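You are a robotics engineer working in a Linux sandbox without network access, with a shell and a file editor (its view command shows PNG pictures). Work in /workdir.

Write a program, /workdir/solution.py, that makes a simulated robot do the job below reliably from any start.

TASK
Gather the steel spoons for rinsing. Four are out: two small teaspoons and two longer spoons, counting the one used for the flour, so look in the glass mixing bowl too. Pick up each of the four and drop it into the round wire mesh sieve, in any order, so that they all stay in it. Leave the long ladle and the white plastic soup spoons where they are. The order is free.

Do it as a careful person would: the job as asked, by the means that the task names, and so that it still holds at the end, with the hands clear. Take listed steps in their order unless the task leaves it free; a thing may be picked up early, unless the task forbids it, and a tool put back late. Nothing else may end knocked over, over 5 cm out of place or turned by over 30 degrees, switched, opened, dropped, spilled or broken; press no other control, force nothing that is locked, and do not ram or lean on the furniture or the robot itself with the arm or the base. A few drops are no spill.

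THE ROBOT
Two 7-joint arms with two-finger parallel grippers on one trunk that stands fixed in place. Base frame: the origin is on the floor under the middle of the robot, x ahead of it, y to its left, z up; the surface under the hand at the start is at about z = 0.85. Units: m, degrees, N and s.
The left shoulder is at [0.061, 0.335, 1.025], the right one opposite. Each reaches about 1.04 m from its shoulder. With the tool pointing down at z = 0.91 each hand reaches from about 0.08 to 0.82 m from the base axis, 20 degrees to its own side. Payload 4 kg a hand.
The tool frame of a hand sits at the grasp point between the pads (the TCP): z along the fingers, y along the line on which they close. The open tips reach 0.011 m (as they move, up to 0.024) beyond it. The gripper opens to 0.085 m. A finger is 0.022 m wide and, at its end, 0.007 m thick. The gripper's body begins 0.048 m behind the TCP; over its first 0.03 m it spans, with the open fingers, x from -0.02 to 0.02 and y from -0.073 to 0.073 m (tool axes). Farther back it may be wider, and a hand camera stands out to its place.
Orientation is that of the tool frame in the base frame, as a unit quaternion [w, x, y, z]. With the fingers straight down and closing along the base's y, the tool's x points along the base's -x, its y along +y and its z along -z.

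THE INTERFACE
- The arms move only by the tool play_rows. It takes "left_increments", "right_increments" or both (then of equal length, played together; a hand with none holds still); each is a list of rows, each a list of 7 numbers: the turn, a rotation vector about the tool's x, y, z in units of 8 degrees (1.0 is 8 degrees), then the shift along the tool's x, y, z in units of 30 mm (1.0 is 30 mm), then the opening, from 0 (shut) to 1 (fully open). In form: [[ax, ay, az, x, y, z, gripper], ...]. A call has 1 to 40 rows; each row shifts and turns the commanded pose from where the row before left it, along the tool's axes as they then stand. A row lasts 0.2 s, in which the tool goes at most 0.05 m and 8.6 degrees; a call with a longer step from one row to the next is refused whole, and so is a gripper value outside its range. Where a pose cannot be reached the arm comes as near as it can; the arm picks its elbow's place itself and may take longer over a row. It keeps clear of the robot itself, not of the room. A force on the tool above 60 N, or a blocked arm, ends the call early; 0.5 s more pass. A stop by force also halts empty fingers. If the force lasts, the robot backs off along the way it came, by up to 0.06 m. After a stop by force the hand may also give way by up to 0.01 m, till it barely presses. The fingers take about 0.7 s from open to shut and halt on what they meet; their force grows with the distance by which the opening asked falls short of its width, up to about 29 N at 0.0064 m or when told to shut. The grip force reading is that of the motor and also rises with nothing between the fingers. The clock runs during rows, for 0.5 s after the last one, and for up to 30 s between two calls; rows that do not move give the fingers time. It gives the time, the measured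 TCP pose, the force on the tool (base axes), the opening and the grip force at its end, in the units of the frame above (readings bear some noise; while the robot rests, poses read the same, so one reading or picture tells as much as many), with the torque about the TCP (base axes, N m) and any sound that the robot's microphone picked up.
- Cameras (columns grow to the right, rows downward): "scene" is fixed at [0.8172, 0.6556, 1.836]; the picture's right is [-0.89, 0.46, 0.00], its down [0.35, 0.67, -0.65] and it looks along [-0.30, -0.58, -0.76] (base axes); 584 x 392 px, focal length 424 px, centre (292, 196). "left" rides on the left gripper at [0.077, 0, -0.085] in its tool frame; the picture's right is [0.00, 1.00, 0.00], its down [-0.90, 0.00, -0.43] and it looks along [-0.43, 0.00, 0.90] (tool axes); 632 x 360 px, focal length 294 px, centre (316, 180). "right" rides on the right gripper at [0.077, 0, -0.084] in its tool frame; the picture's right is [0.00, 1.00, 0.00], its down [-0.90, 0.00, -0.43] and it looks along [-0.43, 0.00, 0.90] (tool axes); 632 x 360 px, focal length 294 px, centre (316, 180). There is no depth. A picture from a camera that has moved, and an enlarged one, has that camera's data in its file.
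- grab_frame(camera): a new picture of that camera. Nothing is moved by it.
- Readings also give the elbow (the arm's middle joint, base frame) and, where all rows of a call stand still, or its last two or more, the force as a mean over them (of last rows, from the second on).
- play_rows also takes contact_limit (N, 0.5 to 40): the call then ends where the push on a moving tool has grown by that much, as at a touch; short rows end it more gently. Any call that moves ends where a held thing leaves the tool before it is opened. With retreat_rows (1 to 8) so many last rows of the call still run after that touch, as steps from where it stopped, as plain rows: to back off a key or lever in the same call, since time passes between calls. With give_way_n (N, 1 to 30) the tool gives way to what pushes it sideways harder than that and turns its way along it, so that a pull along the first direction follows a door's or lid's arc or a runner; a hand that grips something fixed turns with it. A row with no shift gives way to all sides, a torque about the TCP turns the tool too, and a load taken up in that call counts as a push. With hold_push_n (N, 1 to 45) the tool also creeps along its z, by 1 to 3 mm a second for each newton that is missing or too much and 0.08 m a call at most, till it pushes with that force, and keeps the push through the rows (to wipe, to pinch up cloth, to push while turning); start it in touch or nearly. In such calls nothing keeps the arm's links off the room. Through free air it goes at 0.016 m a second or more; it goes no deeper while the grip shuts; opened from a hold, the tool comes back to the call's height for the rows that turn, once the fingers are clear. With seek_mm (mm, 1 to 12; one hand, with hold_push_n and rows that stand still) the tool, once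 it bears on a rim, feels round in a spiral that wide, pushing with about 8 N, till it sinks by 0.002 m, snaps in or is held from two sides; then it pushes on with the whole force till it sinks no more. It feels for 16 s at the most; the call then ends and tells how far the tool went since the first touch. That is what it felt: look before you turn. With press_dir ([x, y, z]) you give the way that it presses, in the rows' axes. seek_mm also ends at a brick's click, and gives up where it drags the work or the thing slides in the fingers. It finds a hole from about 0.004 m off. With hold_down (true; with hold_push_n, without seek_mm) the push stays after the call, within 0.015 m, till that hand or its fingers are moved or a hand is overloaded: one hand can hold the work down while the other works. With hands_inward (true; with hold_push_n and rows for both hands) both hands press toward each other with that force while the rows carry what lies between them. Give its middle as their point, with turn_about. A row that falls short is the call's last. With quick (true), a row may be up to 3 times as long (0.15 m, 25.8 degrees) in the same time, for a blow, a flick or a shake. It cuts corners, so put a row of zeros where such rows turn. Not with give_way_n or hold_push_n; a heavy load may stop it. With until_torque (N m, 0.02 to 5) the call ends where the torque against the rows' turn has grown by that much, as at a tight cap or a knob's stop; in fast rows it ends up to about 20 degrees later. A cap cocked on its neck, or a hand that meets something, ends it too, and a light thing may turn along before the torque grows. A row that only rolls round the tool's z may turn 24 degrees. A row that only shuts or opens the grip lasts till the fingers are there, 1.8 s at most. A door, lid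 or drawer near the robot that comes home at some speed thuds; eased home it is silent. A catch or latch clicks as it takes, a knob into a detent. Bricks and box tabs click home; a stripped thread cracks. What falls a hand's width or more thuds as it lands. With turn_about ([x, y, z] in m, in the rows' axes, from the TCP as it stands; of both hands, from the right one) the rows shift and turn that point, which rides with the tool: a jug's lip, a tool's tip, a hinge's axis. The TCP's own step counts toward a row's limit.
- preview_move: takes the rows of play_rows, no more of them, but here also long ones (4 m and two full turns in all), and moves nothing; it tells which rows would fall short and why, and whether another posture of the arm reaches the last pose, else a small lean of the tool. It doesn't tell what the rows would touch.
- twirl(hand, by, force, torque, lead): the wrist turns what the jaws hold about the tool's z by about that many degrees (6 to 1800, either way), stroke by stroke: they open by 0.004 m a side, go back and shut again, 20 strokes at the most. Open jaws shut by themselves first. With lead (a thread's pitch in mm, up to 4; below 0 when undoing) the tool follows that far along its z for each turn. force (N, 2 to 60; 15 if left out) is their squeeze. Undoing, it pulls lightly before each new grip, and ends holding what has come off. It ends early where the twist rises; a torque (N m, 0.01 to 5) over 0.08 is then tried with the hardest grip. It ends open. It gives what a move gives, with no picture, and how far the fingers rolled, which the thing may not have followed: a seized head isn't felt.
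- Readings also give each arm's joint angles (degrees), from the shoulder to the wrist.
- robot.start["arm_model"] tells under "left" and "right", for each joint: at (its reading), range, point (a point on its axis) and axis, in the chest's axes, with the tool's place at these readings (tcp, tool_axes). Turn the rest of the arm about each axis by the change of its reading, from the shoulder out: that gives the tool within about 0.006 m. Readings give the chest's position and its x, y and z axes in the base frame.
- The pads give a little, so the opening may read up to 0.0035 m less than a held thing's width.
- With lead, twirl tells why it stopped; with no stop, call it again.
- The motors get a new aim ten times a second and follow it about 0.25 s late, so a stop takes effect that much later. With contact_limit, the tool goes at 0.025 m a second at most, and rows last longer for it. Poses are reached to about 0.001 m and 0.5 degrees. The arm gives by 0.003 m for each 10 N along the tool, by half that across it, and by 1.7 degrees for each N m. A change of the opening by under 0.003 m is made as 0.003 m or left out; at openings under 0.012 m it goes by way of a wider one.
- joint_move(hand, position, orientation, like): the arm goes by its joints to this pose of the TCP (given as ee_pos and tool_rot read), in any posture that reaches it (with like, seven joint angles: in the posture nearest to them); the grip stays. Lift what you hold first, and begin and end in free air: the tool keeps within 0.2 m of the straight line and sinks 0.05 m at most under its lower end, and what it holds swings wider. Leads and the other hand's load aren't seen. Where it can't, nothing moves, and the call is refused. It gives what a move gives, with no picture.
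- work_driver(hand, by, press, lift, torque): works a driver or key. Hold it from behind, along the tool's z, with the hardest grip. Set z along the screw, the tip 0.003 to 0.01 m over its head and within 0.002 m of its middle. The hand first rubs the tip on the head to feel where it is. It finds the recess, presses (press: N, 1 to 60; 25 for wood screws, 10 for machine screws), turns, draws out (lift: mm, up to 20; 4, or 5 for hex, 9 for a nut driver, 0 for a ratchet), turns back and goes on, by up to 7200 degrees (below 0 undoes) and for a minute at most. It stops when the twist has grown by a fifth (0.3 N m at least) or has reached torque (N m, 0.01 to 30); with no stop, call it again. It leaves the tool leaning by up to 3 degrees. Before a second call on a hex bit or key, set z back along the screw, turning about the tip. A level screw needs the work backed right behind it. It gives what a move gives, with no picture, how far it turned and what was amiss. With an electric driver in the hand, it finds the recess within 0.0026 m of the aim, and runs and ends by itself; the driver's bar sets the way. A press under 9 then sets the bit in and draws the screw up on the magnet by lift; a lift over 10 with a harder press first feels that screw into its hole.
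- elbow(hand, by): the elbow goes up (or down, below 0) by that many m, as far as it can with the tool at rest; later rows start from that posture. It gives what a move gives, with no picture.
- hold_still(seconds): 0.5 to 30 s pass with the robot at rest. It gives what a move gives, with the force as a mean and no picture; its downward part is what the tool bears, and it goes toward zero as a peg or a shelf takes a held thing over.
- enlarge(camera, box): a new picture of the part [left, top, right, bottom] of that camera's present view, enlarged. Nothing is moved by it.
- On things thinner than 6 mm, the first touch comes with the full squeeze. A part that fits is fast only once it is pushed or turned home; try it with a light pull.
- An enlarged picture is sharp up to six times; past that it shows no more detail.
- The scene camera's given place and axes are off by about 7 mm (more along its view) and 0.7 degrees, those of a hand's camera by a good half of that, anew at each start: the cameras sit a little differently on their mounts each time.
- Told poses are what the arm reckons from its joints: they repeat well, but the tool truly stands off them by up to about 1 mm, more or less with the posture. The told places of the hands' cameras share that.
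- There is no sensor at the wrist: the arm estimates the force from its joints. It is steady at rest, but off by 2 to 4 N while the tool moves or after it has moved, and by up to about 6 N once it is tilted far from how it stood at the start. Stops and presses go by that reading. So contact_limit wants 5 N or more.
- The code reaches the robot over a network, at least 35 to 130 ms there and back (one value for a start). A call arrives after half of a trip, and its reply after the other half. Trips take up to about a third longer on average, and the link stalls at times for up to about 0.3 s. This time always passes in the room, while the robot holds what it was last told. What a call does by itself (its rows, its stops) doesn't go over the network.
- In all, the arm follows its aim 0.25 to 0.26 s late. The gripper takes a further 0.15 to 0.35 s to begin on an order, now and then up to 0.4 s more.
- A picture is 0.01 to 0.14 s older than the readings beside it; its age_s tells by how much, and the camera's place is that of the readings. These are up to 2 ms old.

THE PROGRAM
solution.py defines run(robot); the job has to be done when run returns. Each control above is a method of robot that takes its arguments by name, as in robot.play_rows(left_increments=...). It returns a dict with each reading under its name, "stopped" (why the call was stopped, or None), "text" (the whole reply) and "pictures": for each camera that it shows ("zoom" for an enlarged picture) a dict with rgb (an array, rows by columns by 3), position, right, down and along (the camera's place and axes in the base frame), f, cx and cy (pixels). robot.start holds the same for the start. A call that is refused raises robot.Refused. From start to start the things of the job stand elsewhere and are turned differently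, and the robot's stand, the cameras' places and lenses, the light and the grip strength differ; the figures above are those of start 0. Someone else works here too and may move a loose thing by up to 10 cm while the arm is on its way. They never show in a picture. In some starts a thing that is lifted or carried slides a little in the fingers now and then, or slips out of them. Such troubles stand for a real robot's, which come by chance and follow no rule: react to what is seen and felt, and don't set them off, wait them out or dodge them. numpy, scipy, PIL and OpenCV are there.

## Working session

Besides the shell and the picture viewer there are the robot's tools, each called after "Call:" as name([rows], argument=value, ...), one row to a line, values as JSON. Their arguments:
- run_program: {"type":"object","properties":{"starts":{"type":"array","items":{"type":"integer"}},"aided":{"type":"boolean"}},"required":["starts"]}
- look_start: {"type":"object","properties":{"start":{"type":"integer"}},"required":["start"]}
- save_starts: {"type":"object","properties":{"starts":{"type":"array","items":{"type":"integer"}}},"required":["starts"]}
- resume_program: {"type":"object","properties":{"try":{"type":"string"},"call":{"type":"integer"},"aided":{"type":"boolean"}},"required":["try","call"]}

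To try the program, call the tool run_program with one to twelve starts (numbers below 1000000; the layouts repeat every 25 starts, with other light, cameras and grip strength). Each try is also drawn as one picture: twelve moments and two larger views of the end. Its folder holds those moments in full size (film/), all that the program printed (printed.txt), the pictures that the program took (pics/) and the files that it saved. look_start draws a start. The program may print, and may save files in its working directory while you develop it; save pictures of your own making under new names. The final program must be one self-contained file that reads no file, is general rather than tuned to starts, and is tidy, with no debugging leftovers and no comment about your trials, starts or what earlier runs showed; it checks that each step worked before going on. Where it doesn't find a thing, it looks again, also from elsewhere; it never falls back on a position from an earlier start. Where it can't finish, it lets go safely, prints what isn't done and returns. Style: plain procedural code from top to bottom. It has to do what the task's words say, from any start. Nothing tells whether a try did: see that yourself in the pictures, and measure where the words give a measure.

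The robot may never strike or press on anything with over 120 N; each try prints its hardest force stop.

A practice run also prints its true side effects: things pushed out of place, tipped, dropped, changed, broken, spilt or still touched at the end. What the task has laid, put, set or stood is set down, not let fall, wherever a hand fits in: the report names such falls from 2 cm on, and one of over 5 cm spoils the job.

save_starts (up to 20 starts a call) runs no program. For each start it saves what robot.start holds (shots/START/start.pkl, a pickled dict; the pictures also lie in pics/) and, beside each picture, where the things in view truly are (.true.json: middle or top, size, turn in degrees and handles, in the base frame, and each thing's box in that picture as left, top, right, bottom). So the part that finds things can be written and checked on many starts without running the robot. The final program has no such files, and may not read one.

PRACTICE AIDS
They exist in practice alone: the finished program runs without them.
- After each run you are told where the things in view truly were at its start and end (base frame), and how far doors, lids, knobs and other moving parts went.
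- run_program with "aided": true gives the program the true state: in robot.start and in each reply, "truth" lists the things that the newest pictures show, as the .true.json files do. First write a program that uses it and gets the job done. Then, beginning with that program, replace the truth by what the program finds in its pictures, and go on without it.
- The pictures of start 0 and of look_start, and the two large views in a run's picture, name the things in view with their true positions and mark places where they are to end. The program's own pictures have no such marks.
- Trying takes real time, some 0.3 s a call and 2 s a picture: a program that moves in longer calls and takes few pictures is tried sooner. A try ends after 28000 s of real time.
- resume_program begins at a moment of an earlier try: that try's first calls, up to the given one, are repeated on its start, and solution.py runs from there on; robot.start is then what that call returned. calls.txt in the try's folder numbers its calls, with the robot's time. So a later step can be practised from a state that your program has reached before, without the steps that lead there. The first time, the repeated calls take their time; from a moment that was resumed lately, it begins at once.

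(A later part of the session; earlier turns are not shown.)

Call:
run_program(starts=[312,313,314,315,316,317,318,319,320,321,322,323])

```text
start 312: the program ran to its end; ended at 345 s after 191 calls; force stops 0; side effects: none; picture: runs/043_start312/film.png
truly, at the start (base frame, m): teaspoon middle [0.306, 0.372, 0.857], turned -8.0 degrees; sieve middle [0.303, -0.04, 0.896], turned -98.0 degrees; teaspoon middle [0.53, 0.11, 0.857], turned 0.0 degrees; spoon middle [0.332, 0.287, 0.859], turned -4.0 degrees; steel tablespoon middle [0.768, -0.217, 0.905], turned -152.0 degrees; kitchen scale tare button middle [0.482, 0.45, 0.869], slid to -0.0 (shut 0.0, open 0.002); ladle middle [0.5, -0.15, 0.894], turned -86.0 degrees; spice box lid middle [0.545, 0.26, 0.857], turned -90.0 degrees; kitchen scale middle [0.565, 0.51, 0.859], turned -87.0 degrees; chopped green chilli bowl middle [0.595, -0.045, 0.868], turned -90.0 degrees; chopped coriander bowl middle [0.605, -0.14, 0.868], turned -90.0 degrees; chopped onion bowl middle [0.6, 0.05, 0.868], turned -90.0 degrees; steel tumbler middle [0.8, 0.38, 1.351], turned -10.0 degrees
truly, at the end (base frame, m): teaspoon middle [0.328, 0.032, 0.891], turned -164.0 degrees; sieve middle [0.302, -0.04, 0.896], turned -99.0 degrees; teaspoon middle [0.344, 0.004, 0.899], turned 158.0 degrees; spoon middle [0.355, 0.001, 0.91], turned -172.0 degrees; steel tablespoon middle [0.262, 0.025, 0.922], turned 178.0 degrees; measuring jug middle [0.615, -0.365, 0.922], turned -125.0 degrees; ladle middle [0.5, -0.15, 0.894], turned -86.0 degrees; glass mixing bowl middle [0.802, -0.181, 0.89], turned -90.0 degrees; chopped coriander bowl middle [0.605, -0.14, 0.868], turned -90.0 degrees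; chopped green chilli bowl middle [0.595, -0.045, 0.868], turned -90.0 degrees; used soup spoon middle [0.829, -0.017, 0.869], turned 24.0 degrees; chopped onion bowl middle [0.6, 0.05, 0.868], turned -90.0 degrees; small steel plate middle [0.802, 0.024, 0.86], turned -90.0 degrees; soup spoon middle [0.785, 0.05, 0.869], turned 104.0 degrees; big burner pan support middle [0.645, -0.69, 0.964], turned -90.0 degrees
truly, parts that move: kitchen scale tare button slides from 0 (shut) to 2 (open) mm: -0 at the start, -0 to -0 on the way, -0 at the end; big burner knob turns from 0 (shut) to 170 (open) degrees: 0 at the start, 0 to 0 on the way, 0 at the end; top brown cabinet drawer slides from 0 (shut) to 575 (open) mm: 0 at the start, 0 to 0 on the way, 0 at the end
All four spoons were dropped into the sieve, and none is left outside it.

start 313: the program ran to its end; ended at 318 s after 181 calls; force stops 0; side effects: none; picture: runs/043_start313/film.png
truly, at the start (base frame, m): teaspoon middle [0.312, 0.165, 0.857], turned 30.0 degrees; sieve middle [0.317, -0.091, 0.896], turned -81.0 degrees; teaspoon middle [0.58, 0.11, 0.857], turned 0.0 degrees; spoon middle [0.389, 0.358, 0.859], turned 35.0 degrees; steel tablespoon middle [0.818, -0.217, 0.905], turned -152.0 degrees; ladle middle [0.55, -0.15, 0.894], turned -86.0 degrees; chopped green chilli bowl middle [0.645, -0.045, 0.868], turned -90.0 degrees; chopped coriander bowl middle [0.655, -0.14, 0.868], turned -90.0 degrees; chopped onion bowl middle [0.65, 0.05, 0.868], turned -90.0 degrees; spice box lid middle [0.595, 0.26, 0.857], turned -90.0 degrees
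truly, at the end (base frame, m): teaspoon middle [0.322, -0.048, 0.894], turned 155.0 degrees; sieve middle [0.317, -0.091, 0.896], turned -81.0 degrees; teaspoon middle [0.347, -0.035, 0.899], turned -179.0 degrees; spoon middle [0.343, -0.006, 0.91], turned -176.0 degrees; steel tablespoon middle [0.261, -0.055, 0.922], turned -154.0 degrees; measuring jug middle [0.665, -0.365, 0.922], turned -125.0 degrees; ladle middle [0.55, -0.15, 0.894], turned -86.0 degrees; glass mixing bowl middle [0.852, -0.181, 0.89], turned -90.0 degrees; chopped coriander bowl middle [0.655, -0.14, 0.868], turned -90.0 degrees; skimmer middle [0.881, -0.57, 1.237], turned -175.0 degrees; chopped green chilli bowl middle [0.645, -0.045, 0.868], turned -90.0 degrees; used soup spoon middle [0.879, -0.017, 0.869], turned 24.0 degrees; steel kadai pan middle [0.695, -0.69, 1.036], turned -65.0 degrees; chopped onion bowl middle [0.65, 0.05, 0.868], turned -90.0 degrees; big burner pan support middle [0.695, -0.69, 0.964], turned -90.0 degrees; small steel plate middle [0.852, 0.024, 0.86], turned -90.0 degrees
truly, parts that move: big burner knob turns from 0 (shut) to 170 (open) degrees: 0 at the start, 0 to 0 on the way, 0 at the end; kitchen scale tare button slides from 0 (shut) to 2 (open) mm: -0 at the start, -0 to -0 on the way, -0 at the end; top brown cabinet drawer slides from 0 (shut) to 575 (open) mm: 0 at the start, 0 to 0 on the way, 0 at the end; second brown cabinet drawer slides from 0 (shut) to 575 (open) mm: 0 at the start, 0 to 0 on the way, 0 at the end
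All four spoons were dropped into the sieve, and none is left outside it.

start 314: the program ran to its end; ended at 309 s after 181 calls; force stops 0; side effects: none; picture: runs/043_start314/film.png
truly, at the start (base frame, m): teaspoon middle [0.283, 0.159, 0.857], turned -77.0 degrees; sieve middle [0.316, -0.107, 0.896], turned -84.0 degrees; teaspoon middle [0.58, 0.06, 0.857], turned 0.0 degrees; spoon middle [0.372, 0.319, 0.859], turned 154.0 degrees; steel tablespoon middle [0.818, -0.267, 0.905], turned -152.0 degrees; ladle middle [0.55, -0.2, 0.894], turned -86.0 degrees; chopped green chilli bowl middle [0.645, -0.095, 0.868], turned -90.0 degrees; chopped onion bowl middle [0.65, 0.0, 0.868], turned -90.0 degrees; chopped coriander bowl middle [0.655, -0.19, 0.868], turned -90.0 degrees
truly, at the end (base frame, m): teaspoon middle [0.297, -0.058, 0.89], turned 32.0 degrees; sieve middle [0.316, -0.107, 0.896], turned -83.0 degrees; teaspoon middle [0.337, -0.053, 0.896], turned -176.0 degrees; spoon middle [0.338, -0.073, 0.905], turned 114.0 degrees; steel tablespoon middle [0.272, -0.033, 0.911], turned -156.0 degrees; measuring jug middle [0.665, -0.415, 0.922], turned -125.0 degrees; ladle middle [0.55, -0.2, 0.894], turned -86.0 degrees; glass mixing bowl middle [0.852, -0.231, 0.89], turned -90.0 degrees; chopped coriander bowl middle [0.655, -0.19, 0.868], turned -90.0 degrees; skimmer middle [0.881, -0.62, 1.237], turned -175.0 degrees; chopped green chilli bowl middle [0.645, -0.095, 0.868], turned -90.0 degrees; used soup spoon middle [0.879, -0.067, 0.869], turned 24.0 degrees; chopped onion bowl middle [0.65, 0.0, 0.868], turned -90.0 degrees; steel kadai pan middle [0.695, -0.74, 1.036], turned -65.0 degrees; small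 steel plate middle [0.852, -0.026, 0.86], turned -90.0 degrees; soup spoon middle [0.835, 0.0, 0.869], turned 104.0 degrees
truly, parts that move: big burner knob turns from 0 (shut) to 170 (open) degrees: 0 at the start, 0 to 0 on the way, 0 at the end; kitchen scale tare button slides from 0 (shut) to 2 (open) mm: -0 at the start, -0 to -0 on the way, -0 at the end; top brown cabinet drawer slides from 0 (shut) to 575 (open) mm: 0 at the start, 0 to 0 on the way, 0 at the end; second brown cabinet drawer slides from 0 (shut) to 575 (open) mm: 0 at the start, 0 to 0 on the way, 0 at the end
All four spoons were dropped into the sieve, and none is left outside it.

start 315: the program ran to its end; ended at 637 s after 307 calls; force stops 0; side effects: none; picture: runs/043_start315/film.png
truly, at the start (base frame, m): teaspoon middle [0.258, 0.222, 0.857], turned 110.0 degrees; sieve middle [0.34, -0.174, 0.896], turned 73.0 degrees; teaspoon middle [0.451, 0.116, 0.857], turned 75.0 degrees; spoon middle [0.344, 0.556, 0.859], turned 124.0 degrees; steel tablespoon middle [0.818, -0.167, 0.905], turned -152.0 degrees; ladle middle [0.55, -0.1, 0.894], turned -86.0 degrees; spice box lid middle [0.595, 0.31, 0.857], turned -90.0 degrees; chopped green chilli bowl middle [0.645, 0.005, 0.868], turned -90.0 degrees; chopped coriander bowl middle [0.655, -0.09, 0.868], turned -90.0 degrees; chopped onion bowl middle [0.65, 0.1, 0.868], turned -90.0 degrees; kitchen scale tare button middle [0.532, 0.5, 0.869], slid to -0.0 (shut 0.0, open 0.002)
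truly, at the end (base frame, m): teaspoon middle [0.319, -0.237, 0.89], turned 47.0 degrees; sieve middle [0.34, -0.174, 0.896], turned 73.0 degrees; teaspoon middle [0.34, -0.249, 0.891], turned 117.0 degrees; spoon middle [0.341, -0.271, 0.912], turned 141.0 degrees; steel tablespoon middle [0.284, -0.207, 0.91], turned -174.0 degrees; measuring jug middle [0.665, -0.315, 0.922], turned -125.0 degrees; ladle middle [0.55, -0.1, 0.894], turned -86.0 degrees; glass mixing bowl middle [0.852, -0.131, 0.89], turned -90.0 degrees; chopped coriander bowl middle [0.655, -0.09, 0.868], turned -90.0 degrees; chopped green chilli bowl middle [0.645, 0.005, 0.868], turned -90.0 degrees; steel kadai pan middle [0.695, -0.64, 1.036], turned -65.0 degrees; used soup spoon middle [0.879, 0.033, 0.869], turned 24.0 degrees; big burner pan support middle [0.695, -0.64, 0.964], turned -90.0 degrees; chopped onion bowl middle [0.65, 0.1, 0.868], turned -90.0 degrees; small steel plate middle [0.852, 0.074, 0.86], turned -90.0 degrees
truly, parts that move: kitchen scale tare button slides from 0 (shut) to 2 (open) mm: -0 at the start, -0 to -0 on the way, -0 at the end; big burner knob turns from 0 (shut) to 170 (open) degrees: 0 at the start, 0 to 0 on the way, 0 at the end; pot cupboard drawer slides from 0 (shut) to 575 (open) mm: 0 at the start, 0 to 0 on the way, 0 at the end
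All four spoons were dropped into the sieve, and none is left outside it.

start 316: the program ran to its end; ended at 297 s after 177 calls; force stops 0; side effects: none; picture: runs/043_start316/film.png
truly, at the start (base frame, m): teaspoon middle [0.284, 0.268, 0.857], turned -144.0 degrees; sieve middle [0.335, -0.01, 0.896], turned 84.0 degrees; teaspoon middle [0.58, 0.06, 0.857], turned 0.0 degrees; spoon middle [0.314, 0.412, 0.859], turned -150.0 degrees; steel tablespoon middle [0.818, -0.267, 0.905], turned -152.0 degrees; ladle middle [0.55, -0.2, 0.894], turned -86.0 degrees; chopped green chilli bowl middle [0.645, -0.095, 0.868], turned -90.0 degrees; chopped coriander bowl middle [0.655, -0.19, 0.868], turned -90.0 degrees; kitchen scale tare button middle [0.532, 0.401, 0.869], slid to -0.0 (shut 0.0, open 0.002); chopped onion bowl middle [0.65, 0.0, 0.868], turned -90.0 degrees; spice box lid middle [0.595, 0.21, 0.857], turned -90.0 degrees; measuring jug middle [0.665, -0.415, 0.922], turned -125.0 degrees; kitchen scale middle [0.615, 0.46, 0.859], turned -87.0 degrees
truly, at the end (base frame, m): teaspoon middle [0.341, -0.076, 0.889], turned 170.0 degrees; sieve middle [0.335, -0.01, 0.896], turned 84.0 degrees; teaspoon middle [0.344, -0.088, 0.892], turned 123.0 degrees; spoon middle [0.321, -0.1, 0.912], turned 87.0 degrees; steel tablespoon middle [0.307, -0.079, 0.917], turned -147.0 degrees; measuring jug middle [0.665, -0.415, 0.922], turned -125.0 degrees; ladle middle [0.55, -0.2, 0.894], turned -86.0 degrees; glass mixing bowl middle [0.853, -0.231, 0.89], turned -90.0 degrees; chopped coriander bowl middle [0.655, -0.19, 0.868], turned -90.0 degrees; skimmer middle [0.881, -0.62, 1.237], turned -175.0 degrees;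 chopped green chilli bowl middle [0.645, -0.095, 0.868], turned -90.0 degrees; used soup spoon middle [0.879, -0.067, 0.869], turned 24.0 degrees; chopped onion bowl middle [0.65, 0.0, 0.868], turned -90.0 degrees; steel kadai pan middle [0.695, -0.74, 1.036], turned -65.0 degrees; small steel plate middle [0.852, -0.026, 0.86], turned -90.0 degrees; soup spoon middle [0.835, 0.0, 0.869], turned 104.0 degrees
truly, parts that move: kitchen scale tare button slides from 0 (shut) to 2 (open) mm: -0 at the start, -0 to -0 on the way, -0 at the end; big burner knob turns from 0 (shut) to 170 (open) degrees: 0 at the start, 0 to 0 on the way, 0 at the end; top brown cabinet drawer slides from 0 (shut) to 575 (open) mm: 0 at the start, 0 to 0 on the way, 0 at the end; second brown cabinet drawer slides from 0 (shut) to 575 (open) mm: 0 at the start, 0 to 0 on the way, 0 at the end; pot cupboard drawer slides from 0 (shut) to 575 (open) mm: 0 at the start, 0 to 0 on the way, 0 at the end
All four spoons were dropped into the sieve, and none is left outside it.

start 317: the program ran to its end; ended at 320 s after 177 calls; force stops 0; side effects: none; picture: runs/043_start317/film.png
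truly, at the start (base frame, m): teaspoon middle [0.34, 0.17, 0.857], turned 0.0 degrees; sieve middle [0.33, -0.05, 0.896], turned -90.0 degrees; teaspoon middle [0.53, 0.11, 0.857], turned 0.0 degrees; spoon middle [0.318, 0.333, 0.859], turned 45.0 degrees; steel tablespoon middle [0.768, -0.217, 0.905], turned -152.0 degrees; ladle middle [0.5, -0.15, 0.894], turned -86.0 degrees; chopped coriander bowl middle [0.605, -0.14, 0.868], turned -90.0 degrees; chopped green chilli bowl middle [0.595, -0.045, 0.868], turned -90.0 degrees; chopped onion bowl middle [0.6, 0.05, 0.868], turned -90.0 degrees; spice box lid middle [0.545, 0.26, 0.857], turned -90.0 degrees; measuring jug middle [0.615, -0.365, 0.922], turned -125.0 degrees; kitchen scale tare button middle [0.482, 0.45, 0.869], slid to -0.0 (shut 0.0, open 0.002); kitchen scale middle [0.565, 0.51, 0.859], turned -87.0 degrees; glass mixing bowl middle [0.802, -0.181, 0.89], turned -90.0 degrees
truly, at the end (base frame, m): teaspoon middle [0.342, 0.026, 0.892], turned -155.0 degrees; sieve middle [0.328, -0.05, 0.896], turned -90.0 degrees; teaspoon middle [0.355, -0.008, 0.896], turned 179.0 degrees; spoon middle [0.348, -0.028, 0.908], turned 151.0 degrees; steel tablespoon middle [0.28, 0.005, 0.919], turned -174.0 degrees; measuring jug middle [0.615, -0.365, 0.922], turned -125.0 degrees; ladle middle [0.5, -0.15, 0.894], turned -86.0 degrees; glass mixing bowl middle [0.802, -0.181, 0.89], turned -90.0 degrees; chopped coriander bowl middle [0.605, -0.14, 0.868], turned -90.0 degrees; skimmer middle [0.831, -0.57, 1.237], turned -175.0 degrees; chopped green chilli bowl middle [0.595, -0.045, 0.868], turned -90.0 degrees; used soup spoon middle [0.829, -0.017, 0.869], turned 24.0 degrees; steel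 kadai pan middle [0.645, -0.69, 1.036], turned -65.0 degrees; turner middle [0.83, -0.67, 1.246], turned 180.0 degrees; chopped onion bowl middle [0.6, 0.05, 0.868], turned -90.0 degrees; big burner pan support middle [0.645, -0.69, 0.964], turned -90.0 degrees
truly, parts that move: kitchen scale tare button slides from 0 (shut) to 2 (open) mm: -0 at the start, -0 to -0 on the way, -0 at the end; big burner knob turns from 0 (shut) to 170 (open) degrees: 0 at the start, 0 to 0 on the way, 0 at the end; small burner knob turns from 0 (shut) to 170 (open) degrees: 0 at the start, 0 to 0 on the way, 0 at the end
All four spoons were dropped into the sieve, and none is left outside it.

start 318: the program ran to its end; ended at 487 s after 299 calls; force stops 0; side effects: none; picture: runs/043_start318/film.png
truly, at the start (base frame, m): teaspoon middle [0.402, 0.266, 0.857], turned 21.0 degrees; sieve middle [0.353, -0.106, 0.896], turned 106.0 degrees; teaspoon middle [0.58, 0.11, 0.857], turned 0.0 degrees; spoon middle [0.438, 0.5, 0.859], turned -109.0 degrees; steel tablespoon middle [0.818, -0.217, 0.905], turned -152.0 degrees; spice box lid middle [0.595, 0.26, 0.857], turned -90.0 degrees; kitchen scale tare button middle [0.532, 0.45, 0.869], slid to -0.0 (shut 0.0, open 0.002); ladle middle [0.55, -0.15, 0.894], turned -86.0 degrees; chopped onion bowl middle [0.65, 0.05, 0.868], turned -90.0 degrees; chopped green chilli bowl middle [0.645, -0.045, 0.868], turned -90.0 degrees; chopped coriander bowl middle [0.655, -0.14, 0.868], turned -90.0 degrees; top brown cabinet drawer middle [0.522, 0.35, 0.728], slid to 0.0 (shut 0.0, open 0.575); cumin seed cup middle [0.753, 0.274, 0.868], turned -90.0 degrees
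truly, at the end (base frame, m): teaspoon middle [0.371, -0.171, 0.889], turned 82.0 degrees; sieve middle [0.355, -0.105, 0.896], turned 106.0 degrees; teaspoon middle [0.391, -0.201, 0.901], turned 124.0 degrees; spoon middle [0.42, -0.168, 0.912], turned 158.0 degrees; steel tablespoon middle [0.319, -0.162, 0.911], turned -147.0 degrees; measuring jug middle [0.665, -0.365, 0.922], turned -125.0 degrees; ladle middle [0.55, -0.15, 0.894], turned -86.0 degrees; glass mixing bowl middle [0.852, -0.181, 0.89], turned -90.0 degrees; chopped coriander bowl middle [0.655, -0.14, 0.868], turned -90.0 degrees; skimmer middle [0.881, -0.57, 1.237], turned -175.0 degrees; chopped green chilli bowl middle [0.645, -0.045, 0.868], turned -90.0 degrees; steel kadai pan middle [0.695, -0.69, 1.036], turned -65.0 degrees; used soup spoon middle [0.879, -0.017, 0.869], turned 24.0 degrees; turner middle [0.88, -0.67, 1.246], turned 180.0 degrees; big burner pan support middle [0.695, -0.69, 0.964], turned -90.0 degrees; chopped onion bowl middle [0.65, 0.05, 0.868], turned -90.0 degrees
truly, parts that move: kitchen scale tare button slides from 0 (shut) to 2 (open) mm: -0 at the start, -0 to -0 on the way, -0 at the end; top brown cabinet drawer slides from 0 (shut) to 575 (open) mm: 0 at the start, 0 to 0 on the way, 0 at the end; big burner knob turns from 0 (shut) to 170 (open) degrees: 0 at the start, 0 to 0 on the way, 0 at the end; small burner knob turns from 0 (shut) to 170 (open) degrees: 0 at the start, 0 to 0 on the way, 0 at the end; pot cupboard drawer slides from 0 (shut) to 575 (open) mm: 0 at the start, 0 to 0 on the way, 0 at the end; second brown cabinet drawer slides from 0 (shut) to 575 (open) mm: 0 at the start, 0 to 0 on the way, 0 at the end
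All four spoons were dropped into the sieve, and none is left outside it.

start 319: the program ran to its end; ended at 428 s after 248 calls; force stops 0; side effects: none; picture: runs/043_start319/film.png
truly, at the start (base frame, m): teaspoon middle [0.349, 0.402, 0.857], turned -33.0 degrees; sieve middle [0.415, -0.072, 0.896], turned 80.0 degrees; teaspoon middle [0.63, 0.16, 0.857], turned 0.0 degrees; spoon middle [0.486, 0.495, 0.859], turned 80.0 degrees; steel tablespoon middle [0.868, -0.167, 0.905], turned -152.0 degrees; ladle middle [0.6, -0.1, 0.894], turned -86.0 degrees; chopped green chilli bowl middle [0.695, 0.005, 0.868], turned -90.0 degrees; chopped coriander bowl middle [0.705, -0.09, 0.868], turned -90.0 degrees; chopped onion bowl middle [0.7, 0.1, 0.868], turned -90.0 degrees
truly, at the end (base frame, m): teaspoon middle [0.423, -0.136, 0.889], turned -170.0 degrees; sieve middle [0.415, -0.073, 0.896], turned 81.0 degrees; teaspoon middle [0.426, -0.149, 0.892], turned 126.0 degrees; spoon middle [0.402, -0.163, 0.915], turned 82.0 degrees; steel tablespoon middle [0.36, -0.143, 0.909], turned -135.0 degrees; measuring jug middle [0.715, -0.315, 0.922], turned -125.0 degrees; glass mixing bowl middle [0.902, -0.131, 0.89], turned -90.0 degrees; ladle middle [0.6, -0.1, 0.894], turned -86.0 degrees; chopped coriander bowl middle [0.705, -0.09, 0.868], turned -90.0 degrees; chopped green chilli bowl middle [0.695, 0.005, 0.868], turned -90.0 degrees; steel kadai pan middle [0.745, -0.64, 1.036], turned -65.0 degrees; used soup spoon middle [0.929, 0.033, 0.869], turned 24.0 degrees; big burner pan support middle [0.745, -0.64, 0.964], turned -90.0 degrees; small steel plate middle [0.902, 0.074, 0.86], turned -90.0 degrees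; chopped onion bowl middle [0.7, 0.1, 0.868], turned -90.0 degrees; soup spoon middle [0.885, 0.1, 0.869], turned 104.0 degrees
truly, parts that move: big burner knob turns from 0 (shut) to 170 (open) degrees: 0 at the start, 0 to 0 on the way, 0 at the end; kitchen scale tare button slides from 0 (shut) to 2 (open) mm: -0 at the start, -0 to -0 on the way, -0 at the end; pot cupboard drawer slides from 0 (shut) to 575 (open) mm: 0 at the start, 0 to 0 on the way, 0 at the end; top brown cabinet drawer slides from 0 (shut) to 575 (open) mm: 0 at the start, 0 to 0 on the way, 0 at the end; second brown cabinet drawer slides from 0 (shut) to 575 (open) mm: 0 at the start, 0 to 0 on the way, 0 at the end
All four spoons were dropped into the sieve, and none is left outside it.

start 320: the program ran to its end; ended at 302 s after 177 calls; force stops 0; side effects: none; picture: runs/043_start320/film.png
truly, at the start (base frame, m): teaspoon middle [0.373, 0.178, 0.857], turned 8.0 degrees; sieve middle [0.379, -0.167, 0.896], turned -90.0 degrees; teaspoon middle [0.58, 0.11, 0.857], turned 0.0 degrees; spoon middle [0.356, 0.427, 0.859], turned -60.0 degrees; steel tablespoon middle [0.818, -0.217, 0.905], turned -152.0 degrees; ladle middle [0.55, -0.15, 0.894], turned -86.0 degrees; chopped coriander bowl middle [0.655, -0.14, 0.868], turned -90.0 degrees; chopped green chilli bowl middle [0.645, -0.045, 0.868], turned -90.0 degrees; chopped onion bowl middle [0.65, 0.05, 0.868], turned -90.0 degrees; measuring jug middle [0.665, -0.365, 0.922], turned -125.0 degrees
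truly, at the end (base frame, m): teaspoon middle [0.39, -0.09, 0.89], turned -142.0 degrees; sieve middle [0.377, -0.167, 0.896], turned -90.0 degrees; teaspoon middle [0.412, -0.114, 0.901], turned 166.0 degrees; spoon middle [0.396, -0.144, 0.907], turned 146.0 degrees; steel tablespoon middle [0.329, -0.107, 0.92], turned -172.0 degrees; measuring jug middle [0.665, -0.365, 0.922], turned -125.0 degrees; ladle middle [0.55, -0.15, 0.894], turned -86.0 degrees; glass mixing bowl middle [0.852, -0.181, 0.89], turned -90.0 degrees; chopped coriander bowl middle [0.655, -0.14, 0.868], turned -90.0 degrees; skimmer middle [0.881, -0.57, 1.237], turned -175.0 degrees; chopped green chilli bowl middle [0.645, -0.045, 0.868], turned -90.0 degrees; used soup spoon middle [0.879, -0.017, 0.869], turned 24.0 degrees; steel kadai pan middle [0.695, -0.69, 1.036], turned -65.0 degrees; chopped onion bowl middle [0.65, 0.05, 0.868], turned -90.0 degrees; turner middle [0.88, -0.67, 1.246], turned 180.0 degrees; small steel plate middle [0.852, 0.024, 0.86], turned -90.0 degrees
truly, parts that move: big burner knob turns from 0 (shut) to 170 (open) degrees: 0 at the start, 0 to 0 on the way, 0 at the end; kitchen scale tare button slides from 0 (shut) to 2 (open) mm: -0 at the start, -0 to -0 on the way, -0 at the end
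All four spoons were dropped into the sieve, and none is left outside it.

start 321: the program ran to its end; ended at 317 s after 177 calls; force stops 0; side effects: none; picture: runs/043_start321/film.png
truly, at the start (base frame, m): teaspoon middle [0.329, 0.241, 0.857], turned 179.0 degrees; sieve middle [0.312, -0.031, 0.896], turned -96.0 degrees; teaspoon middle [0.58, 0.16, 0.857], turned 0.0 degrees; spoon middle [0.411, 0.461, 0.859], turned -67.0 degrees; steel tablespoon middle [0.818, -0.167, 0.905], turned -152.0 degrees; ladle middle [0.55, -0.1, 0.894], turned -86.0 degrees; chopped green chilli bowl middle [0.645, 0.005, 0.868], turned -90.0 degrees; chopped coriander bowl middle [0.655, -0.09, 0.868], turned -90.0 degrees; chopped onion bowl middle [0.65, 0.1, 0.868], turned -90.0 degrees
truly, at the end (base frame, m): teaspoon middle [0.336, 0.036, 0.89], turned -164.0 degrees; sieve middle [0.312, -0.031, 0.896], turned -96.0 degrees; teaspoon middle [0.35, 0.015, 0.899], turned 161.0 degrees; spoon middle [0.358, 0.014, 0.909], turned -170.0 degrees; steel tablespoon middle [0.268, 0.034, 0.923], turned 178.0 degrees; measuring jug middle [0.665, -0.315, 0.922], turned -125.0 degrees; glass mixing bowl middle [0.852, -0.131, 0.89], turned -90.0 degrees; ladle middle [0.55, -0.1, 0.894], turned -86.0 degrees; chopped coriander bowl middle [0.655, -0.09, 0.868], turned -90.0 degrees; skimmer middle [0.881, -0.52, 1.237], turned -175.0 degrees; chopped green chilli bowl middle [0.645, 0.005, 0.868], turned -90.0 degrees; used soup spoon middle [0.879, 0.033, 0.869], turned 24.0 degrees; steel kadai pan middle [0.695, -0.64, 1.036], turned -65.0 degrees; turner middle [0.88, -0.62, 1.246], turned 180.0 degrees; chopped onion bowl middle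 [0.65, 0.1, 0.868], turned -90.0 degrees; small steel plate middle [0.852, 0.074, 0.86], turned -90.0 degrees
truly, parts that move: big burner knob turns from 0 (shut) to 170 (open) degrees: 0 at the start, 0 to 0 on the way, 0 at the end; small burner knob turns from 0 (shut) to 170 (open) degrees: 0 at the start, 0 to 0 on the way, 0 at the end; kitchen scale tare button slides from 0 (shut) to 2 (open) mm: -0 at the start, -0 to -0 on the way, -0 at the end; top brown cabinet drawer slides from 0 (shut) to 575 (open) mm: 0 at the start, 0 to 0 on the way, 0 at the end; second brown cabinet drawer slides from 0 (shut) to 575 (open) mm: 0 at the start, 0 to 0 on the way, 0 at the end
All four spoons were dropped into the sieve, and none is left outside it.

start 322: the program ran to its end; ended at 305 s after 177 calls; force stops 0; side effects: none; picture: runs/043_start322/film.png
truly, at the start (base frame, m): teaspoon middle [0.44, 0.17, 0.857], turned 0.0 degrees; sieve middle [0.429, -0.22, 0.896], turned 97.0 degrees; teaspoon middle [0.63, 0.11, 0.857], turned 0.0 degrees; spoon middle [0.372, 0.301, 0.859], turned 69.0 degrees; steel tablespoon middle [0.868, -0.217, 0.905], turned -152.0 degrees; ladle middle [0.6, -0.15, 0.894], turned -86.0 degrees; spice box lid middle [0.645, 0.26, 0.857], turned -90.0 degrees; chopped coriander bowl middle [0.705, -0.14, 0.868], turned -90.0 degrees; chopped green chilli bowl middle [0.695, -0.045, 0.868], turned -90.0 degrees; kitchen scale tare button middle [0.582, 0.451, 0.869], slid to -0.0 (shut 0.0, open 0.002); measuring jug middle [0.715, -0.365, 0.922], turned -125.0 degrees; chopped onion bowl middle [0.7, 0.05, 0.868], turned -90.0 degrees
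truly, at the end (base frame, m): teaspoon middle [0.45, -0.3, 0.891], turned 121.0 degrees; sieve middle [0.429, -0.22, 0.896], turned 97.0 degrees; teaspoon middle [0.457, -0.279, 0.891], turned 166.0 degrees; spoon middle [0.417, -0.312, 0.913], turned 86.0 degrees; steel tablespoon middle [0.406, -0.281, 0.914], turned -149.0 degrees; measuring jug middle [0.715, -0.365, 0.922], turned -125.0 degrees; ladle middle [0.6, -0.15, 0.894], turned -86.0 degrees; glass mixing bowl middle [0.902, -0.181, 0.89], turned -90.0 degrees; chopped coriander bowl middle [0.705, -0.14, 0.868], turned -90.0 degrees; skimmer middle [0.931, -0.57, 1.237], turned -175.0 degrees; chopped green chilli bowl middle [0.695, -0.045, 0.868], turned -90.0 degrees; used soup spoon middle [0.929, -0.017, 0.869], turned 24.0 degrees; steel kadai pan middle [0.745, -0.69, 1.036], turned -65.0 degrees; chopped onion bowl middle [0.7, 0.05, 0.868], turned -90.0 degrees; small steel plate middle [0.902, 0.024, 0.86], turned -90.0 degrees; soup spoon middle [0.885, 0.05, 0.869], turned 104.0 degrees
truly, parts that move: kitchen scale tare button slides from 0 (shut) to 2 (open) mm: -0 at the start, -0 to -0 on the way, -0 at the end; big burner knob turns from 0 (shut) to 170 (open) degrees: 0 at the start, 0 to 0 on the way, 0 at the end
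All four spoons were dropped into the sieve, and none is left outside it.

start 323: the program ran to its end; ended at 345 s after 196 calls; force stops 0; side effects: none; picture: runs/043_start323/film.png
truly, at the start (base frame, m): teaspoon middle [0.371, 0.231, 0.857], turned -9.0 degrees; sieve middle [0.43, 0.0, 0.896], turned -90.0 degrees; teaspoon middle [0.659, 0.177, 0.857], turned -180.0 degrees; spoon middle [0.39, 0.483, 0.859], turned -44.0 degrees; steel tablespoon middle [0.868, -0.167, 0.905], turned -152.0 degrees; ladle middle [0.6, -0.1, 0.894], turned -86.0 degrees; chopped green chilli bowl middle [0.695, 0.005, 0.868], turned -90.0 degrees; chopped coriander bowl middle [0.705, -0.09, 0.868], turned -90.0 degrees; chopped onion bowl middle [0.7, 0.1, 0.868], turned -90.0 degrees
truly, at the end (base frame, m): teaspoon middle [0.439, 0.078, 0.891], turned -145.0 degrees; sieve middle [0.428, 0.0, 0.896], turned -90.0 degrees; teaspoon middle [0.456, 0.047, 0.897], turned 179.0 degrees; spoon middle [0.459, 0.025, 0.909], turned 166.0 degrees; steel tablespoon middle [0.379, 0.063, 0.92], turned -177.0 degrees; measuring jug middle [0.715, -0.315, 0.922], turned -125.0 degrees; glass mixing bowl middle [0.902, -0.131, 0.89], turned -90.0 degrees; ladle middle [0.6, -0.1, 0.894], turned -86.0 degrees; chopped coriander bowl middle [0.705, -0.09, 0.868], turned -90.0 degrees; chopped green chilli bowl middle [0.695, 0.005, 0.868], turned -90.0 degrees; used soup spoon middle [0.929, 0.033, 0.869], turned 24.0 degrees; steel kadai pan middle [0.745, -0.64, 1.036], turned -65.0 degrees; chopped onion bowl middle [0.7, 0.1, 0.868], turned -90.0 degrees; small steel plate middle [0.902, 0.074, 0.86], turned -90.0 degrees; soup spoon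 middle [0.885, 0.1, 0.869], turned 104.0 degrees; big burner pan support middle [0.745, -0.64, 0.964], turned -90.0 degrees
truly, parts that move: big burner knob turns from 0 (shut) to 170 (open) degrees: 0 at the start, 0 to 0 on the way, 0 at the end; kitchen scale tare button slides from 0 (shut) to 2 (open) mm: -0 at the start, -0 to -0 on the way, -0 at the end
All four spoons were dropped into the sieve, and none is left outside it.
```

Call:
run_program(starts=[324])

```text
start 324: the program ran to its end; ended at 269 s after 177 calls; force stops 0; side effects: none; picture: runs/044_start324/film.png
truly, at the start (base frame, m): teaspoon middle [0.411, 0.192, 0.857], turned -75.0 degrees; sieve middle [0.373, -0.085, 0.896], turned 106.0 degrees; teaspoon middle [0.63, 0.06, 0.857], turned 0.0 degrees; spoon middle [0.35, 0.443, 0.859], turned 34.0 degrees; steel tablespoon middle [0.868, -0.267, 0.905], turned -152.0 degrees; ladle middle [0.6, -0.2, 0.894], turned -86.0 degrees; chopped green chilli bowl middle [0.695, -0.095, 0.868], turned -90.0 degrees; chopped coriander bowl middle [0.705, -0.19, 0.868], turned -90.0 degrees; chopped onion bowl middle [0.7, 0.0, 0.868], turned -90.0 degrees; kitchen scale tare button middle [0.582, 0.4, 0.869], slid to -0.0 (shut 0.0, open 0.002); spice box lid middle [0.645, 0.21, 0.857], turned -90.0 degrees
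truly, at the end (base frame, m): teaspoon middle [0.407, -0.154, 0.893], turned -173.0 degrees; sieve middle [0.373, -0.085, 0.896], turned 106.0 degrees; teaspoon middle [0.407, -0.16, 0.891], turned 128.0 degrees; spoon middle [0.379, -0.183, 0.913], turned 102.0 degrees; steel tablespoon middle [0.343, -0.138, 0.907], turned -151.0 degrees; measuring jug middle [0.715, -0.415, 0.922], turned -125.0 degrees; ladle middle [0.6, -0.2, 0.894], turned -86.0 degrees; glass mixing bowl middle [0.902, -0.231, 0.89], turned -90.0 degrees; chopped coriander bowl middle [0.705, -0.19, 0.868], turned -90.0 degrees; chopped green chilli bowl middle [0.695, -0.095, 0.868], turned -90.0 degrees; used soup spoon middle [0.929, -0.067, 0.869], turned 24.0 degrees; chopped onion bowl middle [0.7, 0.0, 0.868], turned -90.0 degrees; small steel plate middle [0.902, -0.026, 0.86], turned -90.0 degrees; soup spoon middle [0.885, 0.0, 0.869], turned 104.0 degrees; soup spoon middle [0.936, -0.002, 0.869], turned 100.0 degrees
truly, parts that move: kitchen scale tare button slides from 0 (shut) to 2 (open) mm: -0 at the start, -0 to -0 on the way, -0 at the end; top brown cabinet drawer slides from 0 (shut) to 575 (open) mm: 0 at the start, 0 to 0 on the way, 0 at the end; pot cupboard drawer slides from 0 (shut) to 575 (open) mm: 0 at the start, 0 to 0 on the way, 0 at the end; second brown cabinet drawer slides from 0 (shut) to 575 (open) mm: 0 at the start, 0 to 0 on the way, 0 at the end; big burner knob turns from 0 (shut) to 170 (open) degrees: 0 at the start, 0 to 0 on the way, 0 at the end
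All four spoons were dropped into the sieve, and none is left outside it.
```

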